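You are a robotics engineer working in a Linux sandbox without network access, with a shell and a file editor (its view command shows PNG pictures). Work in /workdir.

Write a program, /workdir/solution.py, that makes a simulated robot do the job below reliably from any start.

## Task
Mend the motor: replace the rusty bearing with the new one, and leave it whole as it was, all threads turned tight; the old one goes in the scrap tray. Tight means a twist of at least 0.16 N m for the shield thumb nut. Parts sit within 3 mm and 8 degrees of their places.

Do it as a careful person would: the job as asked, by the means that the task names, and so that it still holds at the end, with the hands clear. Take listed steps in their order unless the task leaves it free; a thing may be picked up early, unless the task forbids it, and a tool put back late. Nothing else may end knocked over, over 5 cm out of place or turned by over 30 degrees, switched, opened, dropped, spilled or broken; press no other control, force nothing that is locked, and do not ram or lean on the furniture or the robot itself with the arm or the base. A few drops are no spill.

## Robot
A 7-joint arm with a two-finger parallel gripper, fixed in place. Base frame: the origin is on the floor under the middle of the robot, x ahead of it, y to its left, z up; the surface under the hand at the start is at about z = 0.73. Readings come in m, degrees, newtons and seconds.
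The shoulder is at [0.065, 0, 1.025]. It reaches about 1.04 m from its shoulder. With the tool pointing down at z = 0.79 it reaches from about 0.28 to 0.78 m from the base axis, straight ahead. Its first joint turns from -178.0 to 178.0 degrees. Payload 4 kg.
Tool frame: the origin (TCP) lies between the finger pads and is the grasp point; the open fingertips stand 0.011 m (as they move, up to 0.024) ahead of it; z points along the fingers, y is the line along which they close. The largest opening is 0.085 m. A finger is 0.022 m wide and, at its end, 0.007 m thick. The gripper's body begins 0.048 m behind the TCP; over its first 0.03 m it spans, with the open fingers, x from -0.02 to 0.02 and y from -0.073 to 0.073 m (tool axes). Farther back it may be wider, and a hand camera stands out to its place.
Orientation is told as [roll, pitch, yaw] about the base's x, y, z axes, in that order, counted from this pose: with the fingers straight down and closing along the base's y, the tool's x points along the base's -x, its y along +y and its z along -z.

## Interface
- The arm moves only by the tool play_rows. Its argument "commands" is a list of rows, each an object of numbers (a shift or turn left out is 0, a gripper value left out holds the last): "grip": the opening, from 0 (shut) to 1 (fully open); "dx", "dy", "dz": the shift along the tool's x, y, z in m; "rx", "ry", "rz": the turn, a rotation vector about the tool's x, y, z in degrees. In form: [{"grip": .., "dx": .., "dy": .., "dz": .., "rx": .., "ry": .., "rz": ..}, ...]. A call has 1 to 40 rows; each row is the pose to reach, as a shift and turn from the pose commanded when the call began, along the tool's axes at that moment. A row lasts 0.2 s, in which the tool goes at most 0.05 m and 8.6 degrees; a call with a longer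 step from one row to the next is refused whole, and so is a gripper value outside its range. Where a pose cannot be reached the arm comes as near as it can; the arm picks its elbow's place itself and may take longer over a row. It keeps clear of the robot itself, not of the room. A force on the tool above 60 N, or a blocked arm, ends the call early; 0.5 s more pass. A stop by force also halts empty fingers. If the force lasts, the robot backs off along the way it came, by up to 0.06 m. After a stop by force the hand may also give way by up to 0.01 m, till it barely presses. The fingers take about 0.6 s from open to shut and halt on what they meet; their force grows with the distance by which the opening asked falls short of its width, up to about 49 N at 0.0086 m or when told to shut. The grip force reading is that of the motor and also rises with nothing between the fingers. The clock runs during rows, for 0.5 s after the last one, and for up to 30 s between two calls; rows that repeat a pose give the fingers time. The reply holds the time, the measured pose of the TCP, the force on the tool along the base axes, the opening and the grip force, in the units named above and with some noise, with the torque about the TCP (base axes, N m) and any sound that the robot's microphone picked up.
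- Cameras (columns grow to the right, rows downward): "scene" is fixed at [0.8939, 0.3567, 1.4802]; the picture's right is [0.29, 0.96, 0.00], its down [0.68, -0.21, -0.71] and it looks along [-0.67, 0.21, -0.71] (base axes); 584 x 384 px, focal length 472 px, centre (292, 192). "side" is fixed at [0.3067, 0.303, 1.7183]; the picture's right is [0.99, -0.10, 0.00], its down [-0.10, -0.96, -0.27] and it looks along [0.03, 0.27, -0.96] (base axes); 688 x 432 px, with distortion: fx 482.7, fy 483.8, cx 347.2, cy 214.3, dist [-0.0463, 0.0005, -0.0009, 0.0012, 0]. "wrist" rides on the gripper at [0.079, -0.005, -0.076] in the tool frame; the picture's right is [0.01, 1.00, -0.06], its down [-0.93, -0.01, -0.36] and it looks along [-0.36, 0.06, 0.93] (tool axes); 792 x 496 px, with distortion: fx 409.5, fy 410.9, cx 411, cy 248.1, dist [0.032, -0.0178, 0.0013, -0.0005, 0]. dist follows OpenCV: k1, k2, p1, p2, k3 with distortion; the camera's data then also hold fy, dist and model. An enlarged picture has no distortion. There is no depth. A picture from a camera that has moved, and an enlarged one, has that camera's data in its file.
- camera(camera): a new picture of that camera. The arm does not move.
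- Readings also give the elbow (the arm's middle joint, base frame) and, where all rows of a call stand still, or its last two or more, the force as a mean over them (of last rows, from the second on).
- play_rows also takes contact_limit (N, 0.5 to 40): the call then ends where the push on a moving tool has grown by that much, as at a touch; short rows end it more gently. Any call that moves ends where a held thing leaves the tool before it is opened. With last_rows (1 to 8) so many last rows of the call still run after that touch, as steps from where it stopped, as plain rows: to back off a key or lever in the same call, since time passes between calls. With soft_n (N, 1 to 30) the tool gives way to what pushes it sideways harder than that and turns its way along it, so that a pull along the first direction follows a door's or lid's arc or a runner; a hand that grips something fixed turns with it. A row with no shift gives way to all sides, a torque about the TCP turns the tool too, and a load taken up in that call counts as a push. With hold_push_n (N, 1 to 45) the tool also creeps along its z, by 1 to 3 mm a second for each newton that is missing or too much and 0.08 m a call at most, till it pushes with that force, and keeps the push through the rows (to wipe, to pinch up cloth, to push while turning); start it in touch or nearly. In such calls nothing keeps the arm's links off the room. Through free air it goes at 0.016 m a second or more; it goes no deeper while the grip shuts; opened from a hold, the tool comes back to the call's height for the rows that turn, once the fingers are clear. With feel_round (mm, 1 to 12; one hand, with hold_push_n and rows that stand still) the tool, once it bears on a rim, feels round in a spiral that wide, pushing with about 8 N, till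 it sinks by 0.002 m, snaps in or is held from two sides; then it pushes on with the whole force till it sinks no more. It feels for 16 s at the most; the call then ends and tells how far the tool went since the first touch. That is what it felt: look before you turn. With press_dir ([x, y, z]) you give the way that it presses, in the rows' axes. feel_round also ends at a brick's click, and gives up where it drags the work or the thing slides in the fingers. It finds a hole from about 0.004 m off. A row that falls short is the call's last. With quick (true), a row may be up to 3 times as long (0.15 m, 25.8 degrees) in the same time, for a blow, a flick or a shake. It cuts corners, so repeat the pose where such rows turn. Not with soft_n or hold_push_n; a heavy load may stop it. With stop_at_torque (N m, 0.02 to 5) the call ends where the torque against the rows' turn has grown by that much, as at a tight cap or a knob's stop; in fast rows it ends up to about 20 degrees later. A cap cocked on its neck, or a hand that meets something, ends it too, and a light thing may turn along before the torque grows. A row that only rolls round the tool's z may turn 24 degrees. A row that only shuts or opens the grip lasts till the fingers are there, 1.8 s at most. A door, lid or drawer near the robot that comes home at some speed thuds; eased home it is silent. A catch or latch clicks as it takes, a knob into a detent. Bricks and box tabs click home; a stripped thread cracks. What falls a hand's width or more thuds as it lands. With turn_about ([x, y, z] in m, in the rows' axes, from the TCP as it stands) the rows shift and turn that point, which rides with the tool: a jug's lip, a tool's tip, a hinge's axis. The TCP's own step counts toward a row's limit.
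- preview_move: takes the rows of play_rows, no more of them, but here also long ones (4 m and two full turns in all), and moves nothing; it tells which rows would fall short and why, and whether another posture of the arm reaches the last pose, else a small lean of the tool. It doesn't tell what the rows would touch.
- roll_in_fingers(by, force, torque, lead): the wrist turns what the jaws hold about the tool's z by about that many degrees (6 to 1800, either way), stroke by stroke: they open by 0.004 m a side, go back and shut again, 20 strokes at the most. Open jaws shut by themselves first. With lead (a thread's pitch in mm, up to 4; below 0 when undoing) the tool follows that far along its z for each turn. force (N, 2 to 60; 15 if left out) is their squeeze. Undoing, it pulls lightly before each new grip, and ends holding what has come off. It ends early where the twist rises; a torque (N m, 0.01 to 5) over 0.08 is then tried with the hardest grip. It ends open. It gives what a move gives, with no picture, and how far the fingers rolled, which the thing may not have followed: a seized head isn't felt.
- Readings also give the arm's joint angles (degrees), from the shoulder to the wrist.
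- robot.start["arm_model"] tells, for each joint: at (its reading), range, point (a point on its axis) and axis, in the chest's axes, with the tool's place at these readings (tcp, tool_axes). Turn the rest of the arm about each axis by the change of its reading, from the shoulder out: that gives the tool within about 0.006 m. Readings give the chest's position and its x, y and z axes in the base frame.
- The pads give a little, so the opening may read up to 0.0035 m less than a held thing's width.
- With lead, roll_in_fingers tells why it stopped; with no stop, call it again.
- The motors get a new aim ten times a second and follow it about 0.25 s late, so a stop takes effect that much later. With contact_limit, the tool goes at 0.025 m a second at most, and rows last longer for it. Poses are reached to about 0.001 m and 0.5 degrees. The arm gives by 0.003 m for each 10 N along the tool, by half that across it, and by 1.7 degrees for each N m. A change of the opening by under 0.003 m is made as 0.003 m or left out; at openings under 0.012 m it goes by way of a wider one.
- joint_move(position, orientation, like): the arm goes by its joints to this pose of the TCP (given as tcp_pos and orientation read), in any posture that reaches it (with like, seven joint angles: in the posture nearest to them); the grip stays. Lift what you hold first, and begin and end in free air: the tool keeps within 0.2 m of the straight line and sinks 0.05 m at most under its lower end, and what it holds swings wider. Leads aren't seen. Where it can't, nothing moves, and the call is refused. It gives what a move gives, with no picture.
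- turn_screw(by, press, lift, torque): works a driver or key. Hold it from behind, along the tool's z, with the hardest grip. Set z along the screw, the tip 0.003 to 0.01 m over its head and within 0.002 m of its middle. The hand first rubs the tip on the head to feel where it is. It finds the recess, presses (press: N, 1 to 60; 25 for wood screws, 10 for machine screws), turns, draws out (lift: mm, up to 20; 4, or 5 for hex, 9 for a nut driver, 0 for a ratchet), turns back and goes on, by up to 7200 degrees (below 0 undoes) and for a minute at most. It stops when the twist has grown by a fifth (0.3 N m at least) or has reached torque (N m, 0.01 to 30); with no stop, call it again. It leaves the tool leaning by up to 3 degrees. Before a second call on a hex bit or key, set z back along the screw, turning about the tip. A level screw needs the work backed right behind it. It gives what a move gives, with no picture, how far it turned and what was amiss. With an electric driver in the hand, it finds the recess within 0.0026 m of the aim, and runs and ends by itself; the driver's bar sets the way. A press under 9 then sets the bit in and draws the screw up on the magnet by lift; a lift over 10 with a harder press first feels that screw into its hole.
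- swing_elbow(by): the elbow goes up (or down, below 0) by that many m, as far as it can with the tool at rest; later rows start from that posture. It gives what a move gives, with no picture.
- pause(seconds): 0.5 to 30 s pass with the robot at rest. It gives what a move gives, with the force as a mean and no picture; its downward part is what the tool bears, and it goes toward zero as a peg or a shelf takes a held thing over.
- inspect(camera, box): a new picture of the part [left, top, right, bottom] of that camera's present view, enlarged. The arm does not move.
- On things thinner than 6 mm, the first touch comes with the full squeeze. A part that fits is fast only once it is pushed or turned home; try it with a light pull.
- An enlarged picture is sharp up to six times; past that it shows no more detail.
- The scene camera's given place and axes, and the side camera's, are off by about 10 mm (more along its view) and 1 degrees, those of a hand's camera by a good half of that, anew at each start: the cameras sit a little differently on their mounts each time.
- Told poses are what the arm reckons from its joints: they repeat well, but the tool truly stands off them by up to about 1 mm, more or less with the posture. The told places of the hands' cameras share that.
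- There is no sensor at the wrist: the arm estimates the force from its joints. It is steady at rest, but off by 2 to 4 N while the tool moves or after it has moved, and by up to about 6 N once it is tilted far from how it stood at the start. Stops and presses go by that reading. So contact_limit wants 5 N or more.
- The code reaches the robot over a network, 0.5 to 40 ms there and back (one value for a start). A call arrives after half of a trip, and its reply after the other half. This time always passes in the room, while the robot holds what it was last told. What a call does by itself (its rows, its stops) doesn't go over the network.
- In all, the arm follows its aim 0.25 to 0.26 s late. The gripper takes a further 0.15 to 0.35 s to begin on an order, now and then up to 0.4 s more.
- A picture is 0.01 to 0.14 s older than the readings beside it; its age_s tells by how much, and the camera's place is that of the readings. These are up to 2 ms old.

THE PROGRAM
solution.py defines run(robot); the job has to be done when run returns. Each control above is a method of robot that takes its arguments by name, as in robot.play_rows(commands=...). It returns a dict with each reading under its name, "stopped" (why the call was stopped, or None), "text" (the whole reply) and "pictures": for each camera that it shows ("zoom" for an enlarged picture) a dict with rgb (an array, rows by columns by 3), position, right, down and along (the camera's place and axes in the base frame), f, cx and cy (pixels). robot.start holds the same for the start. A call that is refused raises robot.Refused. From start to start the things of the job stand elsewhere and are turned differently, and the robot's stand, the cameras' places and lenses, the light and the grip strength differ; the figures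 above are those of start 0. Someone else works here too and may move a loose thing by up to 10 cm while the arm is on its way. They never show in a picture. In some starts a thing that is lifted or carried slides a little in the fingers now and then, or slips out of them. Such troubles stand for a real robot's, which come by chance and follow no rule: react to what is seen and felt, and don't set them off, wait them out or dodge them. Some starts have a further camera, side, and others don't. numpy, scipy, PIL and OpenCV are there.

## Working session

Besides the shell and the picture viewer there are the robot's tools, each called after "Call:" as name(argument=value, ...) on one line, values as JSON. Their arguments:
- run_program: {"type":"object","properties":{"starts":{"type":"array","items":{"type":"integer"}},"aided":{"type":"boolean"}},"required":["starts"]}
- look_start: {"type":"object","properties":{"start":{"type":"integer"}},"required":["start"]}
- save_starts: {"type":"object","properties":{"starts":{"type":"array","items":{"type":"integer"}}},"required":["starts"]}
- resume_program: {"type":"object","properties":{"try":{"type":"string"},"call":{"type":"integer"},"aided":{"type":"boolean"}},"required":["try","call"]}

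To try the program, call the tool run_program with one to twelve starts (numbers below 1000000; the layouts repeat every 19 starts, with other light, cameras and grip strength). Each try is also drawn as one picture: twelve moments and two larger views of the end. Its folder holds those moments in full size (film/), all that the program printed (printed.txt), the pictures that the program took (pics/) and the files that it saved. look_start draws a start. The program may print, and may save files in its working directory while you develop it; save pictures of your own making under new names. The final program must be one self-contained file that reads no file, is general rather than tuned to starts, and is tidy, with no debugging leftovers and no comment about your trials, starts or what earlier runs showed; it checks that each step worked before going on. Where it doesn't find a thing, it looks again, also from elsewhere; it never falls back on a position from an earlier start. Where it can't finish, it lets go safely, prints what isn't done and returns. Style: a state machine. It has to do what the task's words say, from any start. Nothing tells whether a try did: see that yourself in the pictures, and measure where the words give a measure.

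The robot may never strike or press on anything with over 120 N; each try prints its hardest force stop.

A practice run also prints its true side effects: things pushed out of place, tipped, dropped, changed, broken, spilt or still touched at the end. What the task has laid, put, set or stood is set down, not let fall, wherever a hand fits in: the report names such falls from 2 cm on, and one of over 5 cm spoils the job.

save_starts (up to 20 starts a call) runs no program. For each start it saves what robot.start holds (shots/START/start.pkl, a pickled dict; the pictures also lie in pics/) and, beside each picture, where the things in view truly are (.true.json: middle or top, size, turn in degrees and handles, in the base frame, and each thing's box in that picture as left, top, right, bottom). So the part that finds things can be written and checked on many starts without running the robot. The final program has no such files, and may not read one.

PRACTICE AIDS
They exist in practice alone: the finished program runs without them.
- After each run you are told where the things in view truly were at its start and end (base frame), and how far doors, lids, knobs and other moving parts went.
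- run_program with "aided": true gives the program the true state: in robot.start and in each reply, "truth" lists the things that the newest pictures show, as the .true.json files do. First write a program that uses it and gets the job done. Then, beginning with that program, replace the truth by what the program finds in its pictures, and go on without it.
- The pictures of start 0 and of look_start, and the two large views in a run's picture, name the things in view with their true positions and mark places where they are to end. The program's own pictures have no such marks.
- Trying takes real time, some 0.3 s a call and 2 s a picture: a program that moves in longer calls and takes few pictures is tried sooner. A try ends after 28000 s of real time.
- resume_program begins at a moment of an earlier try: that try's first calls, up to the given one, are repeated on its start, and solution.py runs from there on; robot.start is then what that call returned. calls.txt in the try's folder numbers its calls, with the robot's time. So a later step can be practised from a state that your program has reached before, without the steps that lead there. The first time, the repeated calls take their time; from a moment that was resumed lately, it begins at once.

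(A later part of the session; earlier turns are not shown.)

```bash
cd /workdir && cat build.sh && cat src/z_debug.py && wc -l src/*.py && cat dev/exp_drop.py && ls
```

```text
#!/bin/bash
# build.sh [final | "<stop expression>"]
cd /workdir
cat src/a_vision.py src/b_arm.py src/c_job.py > solution.py
if [ "$1" != final ]; then cat src/z_debug.py >> solution.py; echo "STOP = lambda s, name: ${1:-False}" >> solution.py; fi
python3 -m py_compile solution.py && wc -l solution.py


# ======== development hooks (not part of the final file)
import pickle, time, traceback
_L = open("log.txt", "w"); _REC = []; _T0 = time.time(); _S = {"n": 0, "t": 0, "truth": None, "pics": 0}
def log(*a):
    print(f"{_S['n']:4d} {_S['t']:6.1f} p{_S['pics']:<3d}", *a, file=_L, flush=True)
def f1(v, k=1000): return ",".join(f"{x*k:.1f}" for x in np.ravel(v))
def fp(p): return None if p is None else f"({f1(p.at)}|{p.yaw:.1f}|{p.size:.4f}|{f1(p.tilt,57.3)})"
class _Rob:
    def __init__(s, r): s.r = r; s.start = r.start; s.Refused = r.Refused; _S["truth"] = r.start.get("truth"); _REC.append(("start", {}, _strip(r.start)))
    def __getattr__(s, name):
        def call(**k):
            try: rep = getattr(s.r, name)(**k)
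            except s.Refused as e: _REC.append((name, k, str(e))); log("REFUSED", name, e); raise
            _S["n"] += 1; _S["t"] = rep.get("t", _S["t"]); _S["truth"] = rep.get("truth") or _S["truth"]
            _S["pics"] += len(rep.get("pictures") or ())
            _REC.append((name, k, _strip(rep)))
            if name not in ("camera", "inspect"):
                log("    .", name[:5], len(k.get("commands", ())), f1(rep["tcp_pos"]), "o", f1(rep["orientation"], 1), "F", f1(rep["contact_force"], 1), "w", f1(rep["gripper_width"]), rep["grip_force"], "j3 %.0f" % rep["joint angles"][2], (rep["stopped"] or "")[:45], rep.get("heard", ""), rep.get("fingers rolled", ""))
            return rep
        return call
def _strip(rep):
    return {**rep, "pictures": {n: {k: v for k, v in p.items() if k != "rgb"} for n, p in (rep.get("pictures") or {}).items()}}
_NAMES = {"cap": "shaft cap", "fan": "motor fan", "shield": "motor end shield", "first nut": "shield thumb nut", "second nut": "shield thumb nut"}
def _tr(name): return [(f1(t.get("centre", t.get("top"))), t["yaw"], t.get("tilt")) for t in _S["truth"] or () if t["name"] == _NAMES.get(name, name)]
def _hook(name, after):
    plain = getattr(Repair, name)
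    def f(self, *a, **k):
        if name.upper() in State.__members__: log("STATE", name, self.part.name if self.part else "", int(time.time() - _T0))
        try: out = plain(self, *a, **k)
        except Setback as e: log("SETBACK", name, e); raise
        text = after(self, out, *a)
        if text is not None: log(" ", name, text)
        if STOP(self, name): raise KeyboardInterrupt
        return out
    setattr(Repair, name, f)
def _tl(ax): return f1(Rotation.from_matrix(ax @ np.diag([1., -1, -1])).as_rotvec(degrees=True), 1)
_AFTER = dict(
    find_motor=lambda s, o: fp(s.motor),
    calibrate=lambda s, o: f"{fp(s.motor)} err {f1(s.arm.camera_error)} twist {s.fan.twist:.1f} true {[(t['centre'], t['yaw'], t['size'][0] / .16, t['foot_top_z']) for t in _S['truth'] or () if t['name'] == 'fan motor']}",
    survey=lambda s, o: f"tray {fp(s.tray)} new {fp(s.new.pose)} spots {[f1(((p.spot - s.motor.at) @ s.motor.axes())[:2]) for p in s.stack[1:]]}",
    locate_motor=lambda s, o, *a: f"{fp(s.motor)} {_tr('fan motor')}",
    locate_tray=lambda s, o: f"{fp(s.tray)} {_tr('motor scrap')}",
    locate=lambda s, o, p, *a: f"{fp(p.pose)} {_tr(p.name)}",
    spot_fallen=lambda s, o, *a: f"{fp(o)} {_tr(s.part.name)}",
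    examine=lambda s, o, p: None if o else f"rejected {fp(p.pose)} {_tr(p.name)}",
    measure_hold=lambda s, o: f"foot {f1(s.hold.foot)} {'SLID' if o else ''} seen {f1(s.last_seen[0])} axis {f1(s.last_seen[1][:2, 2], 57.3)} {_tr(s.part.name)}",
    feel_for=lambda s, o, p: f"{o * 1000:.2f}")
for _n in {*_AFTER, *(n.lower() for n in State.__members__ if n != "END")}: _hook(_n, _AFTER.get(_n, lambda *a: None))
def run(robot):
    global JOB
    try:
        JOB = Repair(_Rob(robot)); JOB.run()
    except KeyboardInterrupt: print("stopped by hook")
    except Exception: print(traceback.format_exc()[-900:])
    finally:
        pickle.dump(_REC, open("rec.pkl", "wb")); print("sim", _S["t"], "real", int(time.time() - _T0), "calls", _S["n"], "pics", _S["pics"])
  431 src/a_vision.py
  191 src/b_arm.py
  836 src/c_job.py
   58 src/z_debug.py
 1516 total
_play = Arm.play; _D = {"plan": None, "way": 0}
def _play2(arm, steps, **options):
    J = globals().get("JOB")
    if _D["plan"] is None:
        rng = _D["rng"] = np.random.default_rng(int(np.asarray(arm.robot.start["pictures"]["wrist"]["rgb"]).sum()))
        keys = [("cap", 0), ("cap", 1), ("second nut", 0), ("first nut", 0), ("first nut", 1), ("second nut", 1), ("rusty bearing", 0), ("new bearing", 1), ("fan", 0), ("fan", 1), ("shield", 0), ("shield", 1)]
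        _D["plan"] = {keys[i]: rng.uniform(.05, .3) for i in rng.choice(12, DROPS, replace=False)}; log("EXP plan", _D["plan"])
    if not (J and J.part and J.part.place is Place.HAND and J.hold): _D["way"] = 0; return _play(arm, steps, **options)
    key = (J.part.name, int(J.old.place is Place.TRAY)); last = arm.aim
    for i, (at, axes, _) in enumerate(steps):
        _D["way"] += np.linalg.norm(at - last); last = at
        if key in _D["plan"] and _D["way"] > _D["plan"][key] and not options:
            del _D["plan"][key]; rng = _D["rng"]; _play(arm, steps[:i + 1])
            tip = spin(rng.uniform(0, 360)) @ [rng.uniform(0, .15) if J.part.shape in WIDE else rng.uniform(.2, .6), 0, 0]
            if not in_reach(at, turn(tip) @ axes[:, 2]): tip = -tip
            with suppress(Setback): _play(arm, [(at, turn(tip * f) @ axes, None) for f in (.2, .4, .6, .8, 1)])
            with suppress(Setback): _play(arm, [(arm.aim, arm.aim_axes, J.part.shape.waist * J.mm + .004)] * 2)
            with suppress(Setback): _play(arm, [(arm.aim, arm.aim_axes, 0)])
            log("EXP drop", key, "at", f1((at - J.motor.at) @ J.motor.axes()))
            raise Setback("test drop")
    return _play(arm, steps, **options)
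Arm.play = _play2
__pycache__
build.sh
dev
pics
runs
shots
solution.py
src
start0
```

```bash
cd /workdir && sed -n 1,430p src/c_job.py
```

```text
# ---------------------------------------------------------------- the job

BENCH_Z = 0.74  # rough height of the work; the true one is measured
TRAY_RADIUS, TRAY_RIM, TRAY_FLOOR = 0.065, 0.021, 0.004
STROKE, PITCH = 120, 1 * MM  # a wider stroke would swing the knuckles into the shaft
TIGHTENING = 0.3  # N m; much more would turn the whole motor
PRESSING, NUDGING = 50.0, 10.0  # N
CELL = 4 * MM  # of the map of the bench
TRIES, MOST_STEPS = 6, 200
TURNS = np.array(sorted(range(-180, 180, 10), key=abs))
WIDE = (SHIELD, FAN)  # in the hand, these hide the motor from the camera


class Place(Enum):
    MOTOR = auto()
    HAND = auto()
    BENCH = auto()
    TRAY = auto()


class State(Enum):
    FIND_MOTOR = auto()
    CALIBRATE = auto()
    SURVEY = auto()
    CHOOSE = auto()
    TAKE_OFF = auto()
    PARK = auto()
    DISCARD = auto()
    FETCH = auto()
    TURN_UP = auto()
    MOUNT = auto()
    SECURE = auto()
    INSPECT = auto()
    RECOVER = auto()
    GIVE_UP = auto()
    END = auto()


@dataclass(eq=False)
class Part:
    name: str
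    shape: Shape
    x: float = 0.0            # where its seat lies along the motor's x, mm
    place: Place = Place.MOTOR
    secured: bool = True      # known to sit home and fast
    astray: bool = False      # it fell, and has not been set down since
    twist: float = 0.0        # its heading on the motor, degrees
    pose: Pose = None         # where it was last known to be
    spot: np.ndarray = None   # where it waits on the bench


@dataclass
class Hold:
    """How a part sits in the hand, in tool axes, and how the camera saw it when it was gripped."""
    foot: np.ndarray
    axes: np.ndarray
    seen: tuple = None
    true: bool = True  # it has not slid far enough to want a new grip


class Repair:
    """Each state is the method of its name, and returns the next state."""

    def __init__(self, robot):
        self.robot, self.arm = robot, Arm(robot)
        self.old = Part("rusty bearing", BEARING)
        self.new = Part("new bearing", BEARING, place=Place.BENCH, secured=False)
        self.shield, self.fan, self.cap = Part("shield", SHIELD), Part("fan", FAN), Part("cap", CAP)
        self.nuts = [Part("first nut", NUT, -STUD_X), Part("second nut", NUT, STUD_X)]
        self.stack = [self.new, self.shield, *self.nuts, self.fan, self.cap]
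        self.part = self.hold = self.motor = self.tray = self.cells = self.room = None
        self.setbacks = Counter()

    def run(self):
        state, steps = State.FIND_MOTOR, 0
        while state is not State.END:
            steps += 1
            if steps > MOST_STEPS:
                state = State.GIVE_UP
            try:
                state = getattr(self, state.name.lower())()
            except (Setback, self.robot.Refused) as trouble:
                print(f"{state.name}, {self.part.name if self.part else 'motor'}: {trouble}")
                self.setbacks[state, self.part] += 1
                if state is State.GIVE_UP:
                    return
                state = State.RECOVER if self.setbacks[state, self.part] < TRIES else State.GIVE_UP

    # ------------------------------------------------------------ states

    def find_motor(self):
        """Looks down on one likely place after another till the wrist camera sees the fan."""
        self.arm.grip(FULL_OPENING)
        self.arm.rise(BENCH_Z + 0.29)
        roll = math.copysign(110, self.arm.joints[6])
        for place in self.likely_places():
            axes = hand_axes(place, azimuth(place) + roll, standoff=0.22)
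            self.arm.glide(place - 0.22 * axes[:, 2], axes)
            fan = recognise(self.arm.view(), FAN, Pose(place), 0.22,
                            sizes=np.geomspace(0.8, 1.25, 9), size=0.05)
            if fan:
                self.motor = Pose(at_height(fan.at, BENCH_Z), fan.yaw, fan.size)
                return State.CALIBRATE
        raise Setback("it is not to be seen")

    def calibrate(self):
        """Solves the motor's pose and size and the camera's mount from views and one touch."""
        arm, motor, views = self.arm, self.motor, []
        crown = joined(self.seated(FAN), self.seated(CAP))
        side = math.copysign(1, wrap(heading_of(arm.axes) - azimuth(motor.at)))
        for height, roll, aside in ((0.26, 110, 0.08), (0.21, 110, -0.06), (0.21, 20, 0),
                                    (0.26, -70, 0.08), (0.22, -70, -0.07), (0.195, -70, 0)):
            heading = azimuth(motor.at) + side * roll
            at = at_height(motor.at, BENCH_Z + height) + spin(heading) @ [0, aside, 0]
            arm.glide(at, hand_axes(at, heading))
            view = arm.view()
            fan = recognise(view, FAN, replace(motor, at=motor.point([0, 0, FAN.seat])), 0.04,
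                            sizes=np.geomspace(0.8, 1.25, 9), size=0.05)
            if not fan:
                raise Setback("it went out of sight")
            views.append((arm.close_up(view, joined(crown, PLATE), motor), fan))
        motor = triangulate(views, motor)
        views = [view for view, _ in views]
        motor = fit(views, crown, motor, 3 * MM, z=0.01, yaw=5, size=0.05, mount=True)
        yaws = azimuth(motor.at) + np.arange(-105, 75, 0.5)
        yaw = max(yaws, key=lambda a: sum(v.support(PLATE, replace(motor, yaw=a)) for v in views))
        self.fan.twist = wrap(motor.yaw - yaw, FAN.period)
        edges = joined(moved(crown, yaw=self.fan.twist), PLATE)
        self.motor = fit(views, edges, replace(motor, yaw=yaw), 2 * MM,
                         z=0.01, yaw=2, size=0.02, mount=True)
        arm.grip(CAP.straddle * self.mm)
        self.hover(self.motor.at, BENCH_Z + 0.19 - self.floor)
        if not arm.feel(-0.075 * UP, 2 * MM):
            raise Setback("the cap is not where it was seen")
        top = arm.at[2] - fingertip(arm.width)
        arm.rise(BENCH_Z + 0.19)
        error = top - self.motor.point([0, 0, MOTOR_HEIGHT])[2]
        for view in views:
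            view.correct(view.error + np.r_[error * UP @ views[-1].told_axes, 0, 0, 0])
        summit = fit(views, moved(edges, [0, 0, -MOTOR_HEIGHT]),
                     replace(self.motor, at=at_height(self.motor.at, top)), 2 * MM,
                     yaw=2, size=0.02, mount=True)
        self.motor = replace(summit, at=summit.point([0, 0, -MOTOR_HEIGHT]))
        if min(view.support(edges, self.motor) for view in views) < 0.4:
            raise Setback("its pictures do not agree")
        arm.camera_error = views[0].error
        return State.CHOOSE

    def survey(self):
        """Sees where the loose things stand now, and finds bare bench for the parts still to come off."""
        arm, bare = self.arm, False
        arm.grip(FULL_OPENING)
        for x in (-200, 265):
            middle = self.motor.point([x, 0, 0])
            self.hover(middle, 0.26)
            view = arm.view()
            colours, valid, self.cells = view.from_above(self.motor.at, 0.5, CELL)
            shares = tint(cv2.GaussianBlur(colours, (0, 0), 0.7))
            usual = np.median(shares[valid & (abs(apart(self.cells, self.motor.at) - 0.15) < 0.04)], axis=0)
            bare = bare | valid & (np.linalg.norm(shares - usual, axis=-1) < 0.03)
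            self.tray = find_tray(view, middle + TRAY_RIM * UP) or self.tray
            for part in (p for p in self.stack if p.place is Place.BENCH):
                place, radius = (part.pose.at, 0.12) if part.pose else (middle, 0.25)
                if apart(place, middle) < 0.25:
                    part.pose = self.spot_on_bench(view, part, place, radius) or part.pose
        if self.room is None:
            bare |= apart(self.cells, self.motor.at) < MOTOR_RADIUS * self.mm
            labels, _ = ndimage.label(ndimage.median_filter(bare, 3))
            bare = labels == labels[len(bare) // 2, len(bare) // 2]
            self.room = CELL * (ndimage.distance_transform_edt(bare) - ndimage.distance_transform_edt(~bare))
        if not self.tray:
            self.locate_tray()
        if not self.new.pose and not self.locate(self.new):
            raise Setback("the new bearing is not to be seen")
        waiting = [p for p in (self.fan, self.shield, self.cap, *self.nuts) if p.place is Place.MOTOR]
        for part in waiting:
            part.spot = None
        for part in waiting:
            part.spot = self.free_spot(part)
        return State.TAKE_OFF

    def choose(self):
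        """Strips the motor from the top till the old bearing is scrapped, then builds it up."""
        if self.old.place is not Place.TRAY:
            self.part = next((p for p in reversed(self.stack) if p.place is Place.MOTOR), self.old)
            if self.part is not self.old:
                return State.SURVEY
            return State.TAKE_OFF if self.part.place is Place.MOTOR else State.FETCH
        loose = [p for p in self.stack if not p.secured]
        if not loose:
            return State.INSPECT
        self.part = next((p for p in loose if p.astray), loose[0])
        if self.part.place is not Place.MOTOR:
            return State.FETCH
        return State.TAKE_OFF if self.setbacks[State.SECURE, self.part] == 2 else State.SECURE

    def take_off(self):
        part, shape = self.part, self.part.shape
        self.arm.grip(self.opening(shape))
        self.locate_motor()
        part.pose = self.seat(part)
        if not part.secured:
            self.feel_for(part)
            self.arm.shift(5 * MM * UP)
            self.arm.grip(self.opening(shape))
        part.secured = False
        if shape is NUT:
            self.unscrew(part)
        else:
            leaning_out = (azimuth(self.motor.at), 25)  # so the shoulder has strength left to pull
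            self.grasp(part, *(leaning_out if shape is CAP else (self.motor.yaw, 0)))
            self.measure_hold()
            free = self.motor.point([0, 0, SHAFT_TOP + 1])[2] + self.hold.foot[2]
            if not self.slide(free):
                raise Setback("it does not come off")
        part.place = Place.HAND
        self.arm.rise(self.clear_height())
        self.check_grip()
        return self.onward(State.PARK)

    def park(self):
        part = self.part
        if part.spot is None:
            part.spot = self.free_spot(part)
        pose = Pose(part.spot, self.motor.yaw + part.twist, self.motor.size)
        ways = {heading: self.hand_for(pose, heading) for heading in self.motor.yaw + TURNS}
        if not self.set_down(pose, self.roomiest(part, ways)):
            self.room = np.minimum(self.room, apart(self.cells, part.spot) - 0.03)
            part.spot = None
            raise Setback("it does not come to stand")
        self.arm.rise(self.floor + 0.1)
        if not self.spot_on_bench(self.arm.view(), part, part.pose.at, 0.02):
            raise Setback("it does not stand where it was put")
        return State.CHOOSE

    def discard(self):
        self.locate_tray()
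        bearing = azimuth(self.tray.at)
        if not self.set_down(Pose(at_height(self.tray.at, self.floor + TRAY_FLOOR), 0, self.motor.size),
                             bearing + wrap(self.tray.yaw + 90 - bearing, 180)):
            raise Setback("it does not come to lie in the tray")
        self.check_scrapped()
        return State.CHOOSE

    def fetch(self):
        part = self.part
        self.arm.grip(self.opening(part.shape))
        if part.shape in WIDE:
            self.locate_motor()
        if not self.locate(part):
            if self.fan.place is not Place.MOTOR:
                raise Setback("it is not to be seen")
            part.astray, self.part = True, self.fan  # the blades may hide or cover it
            return State.SURVEY
        if part is self.old and apart(part.pose.at, self.tray.at) < 0.04:
            self.check_scrapped()
            return State.CHOOSE
        self.grasp(part, *self.best_grip(part))
        part.astray |= not part.pose.upright()
        if not part.astray:
            self.measure_hold()
        if not self.hold.true:
            raise Setback("it is not where it was seen")
        part.place = Place.HAND
        self.arm.rise(self.clear_height())
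        self.check_grip()
        return self.onward(State.PARK if part.astray else State.MOUNT)

    def turn_up(self):
        """Sets a fallen part down with the hand tipped far over, which gives it a quarter turn."""
        arm, part = self.arm, self.part
        costs = {heading: self.spot_costs(part, fingers_down(heading, 60))
                 + self.spot_costs(part, fingers_down(heading + 180, -10)) for heading in range(0, 360, 30)}
        heading = min(costs, key=lambda h: costs[h].min())
        spot, axes = self.cheapest(costs[heading]), fingers_down(heading, 60)
        at = spot + 0.012 * UP - 0.02 * axes[:, 2]
        self.travel(at + 0.04 * UP, axes)
        if not abs(arm.touch_down(at[2])) < 0.014:
            raise Setback("it does not come to stand")
        part.pose, part.place, self.hold = Pose(spot, 0, self.motor.size), Place.BENCH, None
        arm.grip(self.opening(part.shape))
        arm.rise(self.clear_height())
        return State.CHOOSE

    def mount(self):
        """Lowers the part over its shaft or stud, trying round about where it catches."""
        arm, part, shape = self.arm, self.part, self.part.shape
        if shape not in WIDE:
            self.locate_motor()
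        seat = self.seat(part)
        pin = STUD_TOP if shape is NUT else SHAFT_TOP
        rest = {NUT: 68, BEARING: 121, CAP: 117}.get(shape, shape.seat)
        slack = 1.8 * MM if shape is BEARING else 3 * MM
        heading = self.motor.yaw + (STROKE / 2 if shape is NUT else 0)
        goal = replace(seat, at=self.motor.point([part.x, 0, rest]))
        at = self.bring_over(goal, heading, (pin - rest) * self.mm + 0.015)
        if not self.hold.true:
            raise Setback("it has slid in the fingers")
        arm.snapped = False
        for offset in self.offsets():
            if offset.any():
                arm.shift(2 * MM * UP)
                arm.shift(at_height(at + offset, arm.aim[2]) - arm.aim)
            high = arm.touch_down(at[2])
            self.check_grip()
            if high < slack:
                break
        if high >= slack or high < -5 * MM and shape is not BEARING:
            raise Setback("it does not go on")
        if shape is BEARING:
            self.slide(at[2] + (shape.seat - rest) * self.mm + MM)
        arm.grip(self.opening(shape))
        part.place, part.pose, part.spot, self.hold = Place.MOTOR, goal, None, None
        return State.SECURE

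    def secure(self):
        """Screws or presses the part home, and proves that by the height of its top."""
        part, shape = self.part, self.part.shape
        if shape is NUT:
            self.screw_on(part)
        high = self.feel_for(part)
        if shape in (BEARING, CAP):
            high -= self.arm.press(PRESSING)
        elif shape in WIDE and high > MM:
            high -= self.arm.press(NUDGING)
        self.arm.rise(self.clear_height())
        if not -1.5 * MM < high < (0.6 * MM if shape is CAP and not self.arm.snapped else 1.5 * MM):
            raise Setback("it does not sit home")
        part.secured = True
        return State.CHOOSE

    def inspect(self):
        self.arm.grip(FULL_OPENING)
        self.check_scrapped()
        self.locate_motor()
        self.hover(self.motor.at, 0.25)
        print("The motor is mended.")
        return State.END

    def recover(self):
        """Gets the hand clear. A part still held is set down; a lost one is looked for."""
        if not self.arm.camera_error.any():
            return State.FIND_MOTOR
        arm, part = self.arm, self.part or self.old
        arm.relax()
        if part.place is Place.HAND and self.hold and self.is_gripped():
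            arm.rise(self.clear_height())
            return self.onward(State.PARK)
        self.hold = None
        arm.grip(self.opening(part.shape))
        arm.rise(self.clear_height())
        if part.place is Place.HAND:
            self.lose(part)
            if apart(arm.at, self.seat(part).at) < 0.015:
                part.place, part.astray = Place.MOTOR, False
        elif part.place is Place.MOTOR and not part.secured:
            with suppress(Setback):
                self.locate_motor()
        return State.CHOOSE

    def give_up(self):
        """Tells what is left to do, sets down what the hand holds and gets clear."""
        undone = [f"the {p.name} is not in place" for p in self.stack if not p.secured]
        if self.old.place is not Place.TRAY:
            undone.append("the rusty bearing is not in the tray")
        print("Not done:", "; ".join(undone) or "the last check")
        self.recover()
        if self.hold:
            self.hover(self.free_spot(self.part))
            self.arm.touch_down(self.floor + self.hold.foot[2])
            self.arm.grip(self.opening(self.part.shape))
            self.arm.rise(self.clear_height())
        return State.END

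    def onward(self, usual):
        """The state that deals with the part in the hand."""
        if not self.part.pose.upright():
            return State.TURN_UP
        return State.DISCARD if self.part is self.old else usual

    # ------------------------------------------------------------ the model of the bench

    @property
    def mm(self):
        """A millimetre of the shapes, in m."""
        return MM * self.motor.size

    @property
    def floor(self):
        return self.motor.at[2]

    @staticmethod
    def seated(shape, twist=0.0):
        return moved(joined(shape.face, shape.detail), [0, 0, shape.seat], twist)

    def seat(self, part):
        return Pose(self.motor.point([part.x, 0, part.shape.seat]),
                    self.motor.yaw + part.twist, self.motor.size)

    def opening(self, shape):
        return shape.waist * self.mm + 0.012

    def lose(self, part):
        """Notes that a part has fallen somewhere under the hand."""
        part.place, part.astray, part.spot = Place.BENCH, True, None
        part.pose = Pose(at_height(self.arm.at, self.floor), part.pose.yaw, self.motor.size)

    def motor_shape(self):
        """How the motor looks from above with the parts that are on it now."""
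        top = self.seated(CAP) if self.cap.place is Place.MOTOR else SHAFT
        for part in (self.fan, self.shield):
            if part.place is Place.MOTOR:
                return replace(part.shape, face=moved(part.shape.face, [0, 0, part.shape.seat], part.twist),
                               detail=joined(PLATE, top, moved(part.shape.detail, [0, 0, part.shape.seat])))
        return replace(SHIELD, face=HOUSING, detail=joined(PLATE, top, STUDS))

    def obstacles(self, but):
        """Everything on the bench, or due to stand there, but one part: (foot, radius, height)."""
        pillars = [(x, y, 40, 5) for x in (-52, 52) for y in (-34, 34)]
        if but.astray and but.place is Place.BENCH and self.fan.place is not Place.MOTOR:
            pillars += [(0, 0, 47, 61), (0, 0, 6, SHAFT_TOP), (STUD_X, 0, 11, 77), (-STUD_X, 0, 11, 77)]
        else:
            pillars += [(0, 0, FAN.radius, MOTOR_HEIGHT)]
        things = [(self.motor.point([x, y, 0]), r * self.mm, h * self.mm) for x, y, r, h in pillars]
        if self.tray:
            things.append((self.tray.at, TRAY_RADIUS, TRAY_RIM))
        for part in (*self.stack, self.old):
            at = part.pose.at if part.place is Place.BENCH and part.pose else part.spot
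```

```bash
cd /workdir && sed -n 431,900p src/c_job.py
```

```text
            if part is not but and at is not None:
                things.append((at, part.shape.radius * self.mm, part.shape.height * self.mm))
        return things

    def hand_room(self, part, at, axes):
        """The least gap between other things and the hand at this pose, opened for the part."""
        half, lowest = self.opening(part.shape) / 2, min(at[..., 2].min() - 0.024 - self.floor, 0.01)
        things = [thing for thing in self.obstacles(part) if thing[2] > lowest]
        pieces = [(0, half + 0.005, 0.01, 0.012), (0, half + 0.02, -0.024, 0.016),
                  (0, 0.055, -0.053, 0.02), (0.079, 0.025, -0.073, 0.025),
                  (0, 0, -0.12, 0.04), (0, 0, -0.2, 0.05), (0, 0, -0.3, 0.06)]
        balls = [(at + axes @ [x, side, z], girth) for x, y, z, girth in pieces for side in {-y, y}]
        return np.min([np.maximum(apart(ball, foot) - radius, ball[..., 2] - self.floor - height) - girth
                       for ball, girth in balls for foot, radius, height in things], axis=0)

    def room_at(self, points):
        """How far the points lie inside the bare part of the bench."""
        index = np.clip(np.round((points - self.cells[0, 0]) / CELL), 0, len(self.room) - 1).astype(int)
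        return self.room[index[..., 1], index[..., 0]]

    def spot_costs(self, part, axes):
        """How ill each cell suits for setting the part down with the hand in these axes."""
        radius, along = part.shape.radius * self.mm, axes[:, 2]
        at = self.cells + part.shape.tips * self.mm * UP - 0.023 * along
        gaps = [apart(self.cells, foot) - r - radius for foot, r, _ in self.obstacles(part)]
        gaps += [self.room - max(radius / 2, 0.02), self.room_at(at - 0.1 * along) + 0.05,
                 self.hand_room(part, at, axes)]
        cost = (apart(self.cells, self.motor.at) + 0.5 * apart(self.cells, SHOULDER)
                - 50 * np.minimum(np.min(gaps, axis=0), 0.018))
        wrist = (at - HAND_LENGTH * along - SHOULDER)[..., :2]
        span = np.linalg.norm(wrist, axis=-1)
        handy = (span > 0.33 + 0.1 * math.hypot(*along[:2])) & (abs(wrist @ along[:2]) < 0.35 * span)
        return np.where(handy & in_reach(self.cells + 0.14 * UP, along), cost, np.inf)

    def cheapest(self, costs):
        return self.cells[np.unravel_index(costs.argmin(), costs.shape)]

    def free_spot(self, part):
        """The bare place nearest to motor and robot that has room for the part and the hand."""
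        return self.cheapest(self.spot_costs(part, fingers_down(self.motor.yaw)))

    def roomiest(self, part, ways):
        """The first key of ways whose hand pose has enough room, or else the most."""
        def merit(way):
            at, axes = ways[way]
            if abs(wrap(heading_of(axes) - azimuth(at))) > 165:
                return -math.inf
            room = min(self.hand_room(part, at, axes), 0.015)
            for side in (-1, 1):
                finger = at + axes @ [0, side * (self.opening(part.shape) / 2 + 0.005), 0.023]
                if finger[2] < self.floor - 3 * MM:
                    room = min(room, -self.room_at(finger) - 0.012)
            return room - 0.05 * abs(axes[2, 1]) - 5e-5 * list(ways).index(way)

        return max(ways, key=merit)

    def grip_pose(self, part, heading, pitch):
        """The hand's pose for gripping a part, whichever way up it lies."""
        shape, axis = part.shape, part.pose.axes()[:, 2]
        drop = abs(axis[2]) * shape.height / 2 + math.hypot(*axis[:2]) * shape.radius - shape.tips
        tips = part.pose.point([0, 0, shape.height / 2]) + at_height(axis * shape.height / 3, -drop) * self.mm
        axes = hand_axes(tips + 0.07 * UP, heading, pitch)
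        return tips - axes[:, 2] * fingertip(shape.waist * self.mm) + 0.011 * abs(axes[2, 0]) * UP, axes

    def best_grip(self, part):
        """The heading and pitch at which a part on the bench is gripped best."""
        shape, axis = part.shape, part.pose.axes()[:, 2]
        if shape.period:
            headings = self.motor.yaw + wrap(part.pose.yaw - part.twist - self.motor.yaw, shape.period) + TURNS
        elif abs(axis[2]) < 0.7:
            headings = math.degrees(math.atan2(axis[1], axis[0])) + np.array([0, -16, 16, 180])
        else:
            headings = self.motor.yaw + 70 * max(self.setbacks[State.FETCH, part] - 1, 0) + TURNS
        pitches = (0,) if part.pose.upright() else (-20, -10, 0)
        return self.roomiest(part, {(heading, pitch): self.grip_pose(part, heading, pitch)
                                    for heading in headings for pitch in pitches})

    # ------------------------------------------------------------ looking

    def likely_places(self):
        """Where the fixed cameras show a fan or are aimed, then places all round the robot."""
        level = BENCH_Z + FAN.seat * MM
        views = [View(self.robot.camera(camera=name)["pictures"][name])
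                 for name in ("side", "scene") if name in self.robot.start["pictures"]]
        aims = [Pose(view.onto_level(view.at + view.axes[:, 2], level)) for view in views]
        fans = [recognise(view, FAN, aim, 0.4, sizes=(0.94, 1, 1.06), size=0.05)
                for view, aim in zip(views, aims)]
        places = [at_height(pose.at, level) for pose in fans + aims if pose]
        places += [at_height(SHOULDER, level) + spin(azimuth(self.arm.at) + side) @ [0.5, 0, 0]
                   for side in (0, 30, -30, 60, -60)]
        return [place for place in places if 0.3 < apart(place, SHOULDER) < 0.75]

    def lookouts(self, last):
        """Places to look for a thing: where it was last, round that, then round the motor."""
        places = [] if last is None else [at_height(last.at, self.floor)]
        places += [places[0] + spin(a) @ [0.09, 0, 0] for a in range(0, 360, 90) if last]
        places += [self.motor.point([x, y, 0]) for x, y in
                   ((330, -90), (330, 90), (0, 110), (-260, 90), (-260, -90), (0, -110))]
        for index, place in enumerate(places):
            if 0.3 < apart(place, SHOULDER) < 0.88:
                self.hover(place, 0.28 if index else 0.22)
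                yield self.arm.view(), place

    def locate_motor(self):
        shape = self.motor_shape()
        edges = joined(shape.face, shape.detail)
        for heading in (0, 0, 60, -60):
            self.hover(self.motor.at, turned=heading)
            view = self.arm.view()
            pose = recognise(view, shape, self.motor, 0.12)
            if pose:
                pose = fit([self.arm.close_up(view, edges, pose)], edges, pose, 1.5 * MM, yaw=3)
                shifted, self.motor = apart(pose.at, self.motor.at), pose
                if shifted < 0.01:
                    return
        raise Setback("the motor is not to be seen")

    def locate_tray(self):
        for view, place in self.lookouts(self.tray):
            tray = find_tray(view, place + TRAY_RIM * UP)
            if tray:
                self.tray = tray
                return view
        raise Setback("the tray is not to be seen")

    def check_scrapped(self):
        view = self.locate_tray()
        guess = Pose(at_height(self.tray.at, self.floor + TRAY_FLOOR), 0, self.motor.size)
        if not recognise(view, BEARING, guess, 0.04, z=0.01):
            raise Setback("the old bearing does not show in the tray")
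        self.old.place = Place.TRAY

    def taken(self, view, part):
        """The circles of the bench that other things fill, as the camera sees them."""
        tops = [(p.pose.point([0, 0, p.shape.height / 2]), p.shape.radius) for p in (*self.stack, self.old)
                if p is not part and p.pose and p.place in (Place.BENCH, Place.TRAY) and not p.astray]
        tops += [(self.motor.point([x, 0, z]), r) for x, z, r in
                 ((0, 10, 50), (0, 60, 45), (0, 120, 20), (STUD_X, 70, 16), (-STUD_X, 70, 16))]
        return [(view.onto_level(top, self.floor + 0.01), r * self.mm) for top, r in tops]

    def spot_on_bench(self, view, part, place, radius, mistaken=()):
        """The pose of a part that stands upright within radius of the place, or None."""
        guess = Pose(at_height(place, self.floor), part.pose.yaw if part.pose else 0, self.motor.size)
        return recognise(view, part.shape, guess, radius, [*self.taken(view, part), *mistaken],
                         z=0.005, tilt=0.1 * part.astray)

    def spot_fallen(self, view, part, place, mistaken):
        """Enlarges the small lumps round a place; the pose of the one most like the part, or None."""
        lumps = find_lumps(view, place + 0.01 * UP, 0.16, [*self.taken(view, part), *mistaken])
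        guesses = [Pose(at - 0.01 * UP, 0, self.motor.size) for at in lumps if self.room_at(at) > -0.07]
        matches = [attitude(self.arm.close_up(view, CAP.face, guess), part.shape, guess) for guess in guesses[:3]]
        return max([(0.42, None), *matches], key=itemgetter(0))[1]

    def locate(self, part):
        """Looks for a part on the bench; True once the hand stands close above it."""
        last, mistaken = part.pose, []
        for view, place in self.lookouts(last):
            pose = self.spot_on_bench(view, part, place, 0.16, mistaken)
            if not pose and part.shape.barrels:
                pose = self.spot_fallen(view, part, place, mistaken)
            if pose:
                part.pose = pose
                part.pose = self.examine(part) or last
                if part.pose is not last:
                    return True
                mistaken.append((pose.at, 0.012))
        return False

    def examine(self, part):
        """Goes close above a part and measures its pose; None if it proves not to be there."""
        arm, shape = self.arm, part.shape
        edges, yaw = joined(shape.face, shape.detail), 3 * bool(shape.period)
        foot = part.pose.point([0, 0, shape.height / 2]) - shape.height / 2 * self.mm * UP
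        guess = replace(part.pose, at=foot, tilt=(0, 0))
        near, (heading, pitch) = guess.point([0, 0, shape.height]) + 0.055 * UP, self.best_grip(part)
        if self.fan.place is Place.MOTOR and self.hand_room(part, *self.grip_pose(part, heading, pitch)) < -0.01:
            return None
        self.hover(at_height(near, self.floor), turned=heading - self.motor.yaw)
        arm.glide(near, hand_axes(near, heading), contact_limit=2 * TOUCH)
        view = arm.view()
        pose = recognise(view, shape, guess, 0.02, z=0.01, tilt=0.1 * part.astray)
        view = arm.close_up(view, edges, pose or guess)
        if shape.barrels:
            support, fallen = attitude(view, shape, pose or guess)
            if support < max(0.5, attitude(view, NUT if shape is CAP else CAP, pose or guess)[0]):
                return None
            if not fallen.upright():
                return fit([view], outline_from(view, shape, fallen), fallen, MM, z=0.01, tilt=0.05)
        if not pose or shape is BEARING and is_rusty(view, pose) != (part is self.old):
            return None
        pose = fit([view], edges, pose, MM, z=0.01, yaw=yaw, tilt=0.1 * part.astray)
        if abs(pose.at[2] - self.floor) < 4 * MM:
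            top = pose.point([0, 0, shape.height])
            shift = view.onto_level(top, top[2] + self.floor - pose.at[2]) - top
            pose = fit([view], edges, replace(pose, at=pose.at + shift), MM, yaw=yaw)
        return pose

    def held_pose(self):
        axes = self.arm.axes @ self.hold.axes
        tilt = np.cross(UP, axes[:, 2])
        level = turn(-tilt) @ axes
        return Pose(self.arm.at + self.arm.axes @ self.hold.foot,
                    math.degrees(math.atan2(level[1, 0], level[0, 0])), self.motor.size, tuple(tilt[:2]))

    def measure_hold(self):
        """Compares the held part with how it looked before, and follows any slide in the fingers."""
        arm, hold, shape = self.arm, self.hold, self.part.shape
        edges = joined(shape.face, shape.detail)
        pose = self.held_pose()
        view = arm.close_up(arm.view(), edges, pose)
        pose = fit([view], edges, pose, 2.5 * MM, xy=0.003, z=0.003, yaw=3 * bool(shape.period), tilt=0.1)
        seen = self.last_seen = ((pose.at - arm.at) @ arm.axes, arm.axes.T @ pose.axes())
        if view.support(edges, pose) < 0.5:
            hold.true = False
            return False
        if not hold.seen:
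            hold.seen, hold.true = seen, abs(seen[0][0] - hold.foot[0]) < 2.5 * MM
        shift, tipped = seen[0] - hold.seen[0], seen[1] @ hold.seen[1].T
        slide = max(np.linalg.norm(shift), 0.04 * Rotation.from_matrix(tipped).magnitude())
        if slide > MM:
            self.hold = Hold(hold.foot + shift, tipped @ hold.axes, seen, hold.true and slide < 4 * MM)
        return slide > MM

    # ------------------------------------------------------------ handling

    def clear_height(self):
        """The TCP's height at which fingers and load pass over the motor."""
        hanging = max(0.024, self.hold.foot[2] if self.hold else 0)
        return self.floor + MOTOR_HEIGHT * self.mm + 0.025 + hanging

    def travel(self, at, axes):
        """Goes to a pose over everything that stands on the bench."""
        arm, clear = self.arm, self.clear_height()
        if apart(arm.aim, at) > 0.02:
            arm.rise(clear)
            if at[2] < clear - MM:
                over = at_height(at, clear)
                arm.glide(over, axes if in_reach(over, axes[:, 2]) else hand_axes(over, heading_of(axes)))
        arm.glide(at, axes)

    def hover(self, place, height=0.0, turned=0.0):
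        """Points the hand at a place on the bench from at least that height."""
        height = max(height, self.clear_height() - self.floor)
        axes = hand_axes(place, self.motor.yaw + turned, standoff=1.05 * height)
        self.travel(place + axes[:, 2] * height / axes[2, 2], axes)

    def grasp(self, part, heading, pitch):
        arm, (at, axes) = self.arm, self.grip_pose(part, heading, pitch)
        if abs(wrap(heading - heading_of(arm.axes))) > 25:
            arm.rise(self.clear_height())
            self.travel(at + 0.05 * UP, axes)
        arm.glide(at_height(at, arm.aim[2]), axes)
        if arm.feel(at - arm.aim) and arm.at[2] > at[2] + (7 if part.astray else 2) * MM:
            raise Setback("the fingers met something on their way down")
        arm.grip(0)
        foot = (part.pose.at - arm.at) @ arm.axes
        self.hold = Hold(foot * [1, 0, 1], axes.T @ part.pose.axes())
        self.check_grip()

    def is_gripped(self):
        return -4 * MM < self.arm.width - self.part.shape.waist * self.mm < 3 * MM

    def check_grip(self):
        if not self.is_gripped():
            raise Setback("it is not in the fingers")

    def hand_for(self, pose, heading):
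        """The tool's pose that puts the held part at the pose; a round part leaves the heading free."""
        axes = pose.axes() @ self.hold.axes.T
        if not self.part.shape.period:
            axes = spin(heading - heading_of(axes)) @ axes
        top = pose.at - axes @ self.hold.foot + 0.03 * UP
        if not in_reach(top, axes[:, 2]):
            axes = hand_axes(top, heading_of(axes))
        return pose.at - axes @ self.hold.foot, axes

    def bring_over(self, pose, heading, gap):
        """Carries the held part to gap above the pose; gives the TCP's place for the pose itself."""
        for _ in range(3):
            at, axes = self.hand_for(pose, heading)
            self.travel(at + gap * UP, axes)
            self.check_grip()
            if not self.measure_hold():
                break
        return at

    def set_down(self, pose, heading):
        """Lowers the held part till it stands, and lets go; False if it meets something else."""
        high = self.arm.touch_down(self.bring_over(pose, heading, 0.06)[2])
        self.check_grip()
        if not -0.014 < high < (0.007 if self.hold.true else 0.015):
            return False
        self.part.pose, self.part.place, self.part.astray, self.hold = pose, Place.BENCH, False, None
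        self.arm.grip(self.opening(self.part.shape))
        return True

    def slide(self, z):
        """Works the gripped part along the shaft till the TCP is at z; False if it sticks.

        A bearing is twisted to and fro on the way, which takes most of the friction away.
        """
        arm, stalls = self.arm, 0
        way = math.copysign(1, z - arm.at[2])
        while way * (z - arm.at[2]) > 0 and stalls < 5:
            before = arm.at[2]
            lead = way * (8 + 3 * stalls) * MM + before - arm.aim[2]
            if self.part.shape is BEARING:
                arm.twirl([(lead * (i + 1) / 8, 20 * n, None) for i, n in enumerate((1, 2, 1, 0, -1, -2, -1, 0))])
            else:
                arm.shift(lead * UP, 5 * MM)
            self.check_grip()
            stalls = stalls + 1 if way * (arm.at[2] - before) < MM else 0
        if abs(arm.at[2] - arm.aim[2]) > 2 * MM:
            arm.relax()
        return stalls < 5

    def feel_for(self, part):
        """Sets the fingertips on a mounted part; tells how far its top is above where it belongs."""
        arm, shape, seat = self.arm, part.shape, self.seat(part)
        width = shape.straddle * self.mm
        at = seat.point([0, 0, shape.height]) + fingertip(width) * UP
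        above = max(arm.aim[2] + (shape.height - shape.tips) * self.mm, at[2]) + 0.008
        arm.rise(above)
        arm.grip(width)
        self.travel(at_height(at, above), hand_axes(at, self.motor.yaw))
        high = arm.touch_down(at[2])
        if high < -3 * MM:
            self.lose(part)
            raise Setback("it is not on the motor")
        part.pose = replace(seat, at=seat.at + high * UP)
        return high

    @staticmethod
    def offsets():
        yield np.zeros(3)
        for radius, count in ((0.8 * MM, 6), (1.7 * MM, 10)):
            for index in range(count):
                yield spin(360 * index / count) @ [radius, 0, 0]

    # ------------------------------------------------------------ the nuts

    def strokes(self, count, way, firm=False):
        """Turns the nut between the open fingers: way is 1 for on, -1 for off.

        Unless it is firm, the grip is so light that it slips once the nut is tight.
        """
        opened = NUT.waist * self.mm + 8 * MM
        squeeze = 0 if firm else NUT.waist * self.mm - 3 * MM
        parts = np.linspace(0, 1, 6)
        there = [(-way * PITCH * STROKE / 360 * f, way * STROKE * f) for f in parts]
        stroke = [(*step, squeeze) for step in there] + [(*step, opened) for step in there[::-1]]
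        for done in range(0, count, 3):
            self.arm.twirl(stroke * min(3, count - done))

    def reach_for_nut(self, nut, tips, heading):
        arm = self.arm
        at = self.motor.point([nut.x, 0, tips]) + fingertip(NUT.waist * self.mm) * UP
        arm.rise(at[2] + 0.025)
        arm.grip(self.opening(NUT))
        self.travel(at + 0.025 * UP, hand_axes(at, heading))
        if arm.feel(at - arm.aim):
            raise Setback("the fingers met something on their way down")

    def unscrew(self, nut):
        arm = self.arm
        self.reach_for_nut(nut, 71, self.motor.yaw - STROKE / 2)
        for count in (18, 2, 2, 6, 12):
            self.strokes(2, -1, firm=True)
            self.strokes(count, -1)
            arm.grip(0)
            arm.twirl([(PITCH * f / 3, -STROKE * f, None) for f in np.linspace(0.2, 1, 5)])
            self.check_grip()
            start = arm.at[2]
            arm.shift(3 * MM * UP, MM)
            if arm.at[2] - start > 1.8 * MM:
                self.hold = Hold((3.2 * self.mm + fingertip(arm.width)) * UP, arm.aim_axes.T)
                self.measure_hold()
                return arm.shift(0.012 * UP, 4 * MM)
            arm.shift(-(3 * MM + PITCH / 3) * UP)
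            arm.grip(self.opening(NUT))
            arm.twirl([(0, STROKE * f, None) for f in np.linspace(0.2, 1, 5)])
        raise Setback("it does not come off")

    def screw_on(self, nut):
        """Runs the nut down to its seat, then tightens it."""
        high = nut.pose.at[2] - self.seat(nut).at[2]
        for _ in range(3):
            if high > 0.8 * MM:
                self.reach_for_nut(nut, 71, self.motor.yaw + STROKE / 2)
                self.strokes(math.ceil(high / PITCH * 360 / STROKE) + 1, 1)
            high = self.feel_for(nut)
            if high < MM:
                break
        else:
            raise Setback("it does not run down its thread")
        self.reach_for_nut(nut, 69, self.motor.yaw + STROKE / 2)
        self.strokes(3, 1)
        reply = self.robot.roll_in_fingers(by=25, force=10, torque=TIGHTENING, lead=PITCH / MM)
        stopped = self.arm.read(reply)
        self.arm.lose_aim()
        if "torque asked" not in stopped:
            raise Setback("it does not come tight")


def run(robot):
    Repair(robot).run()
```

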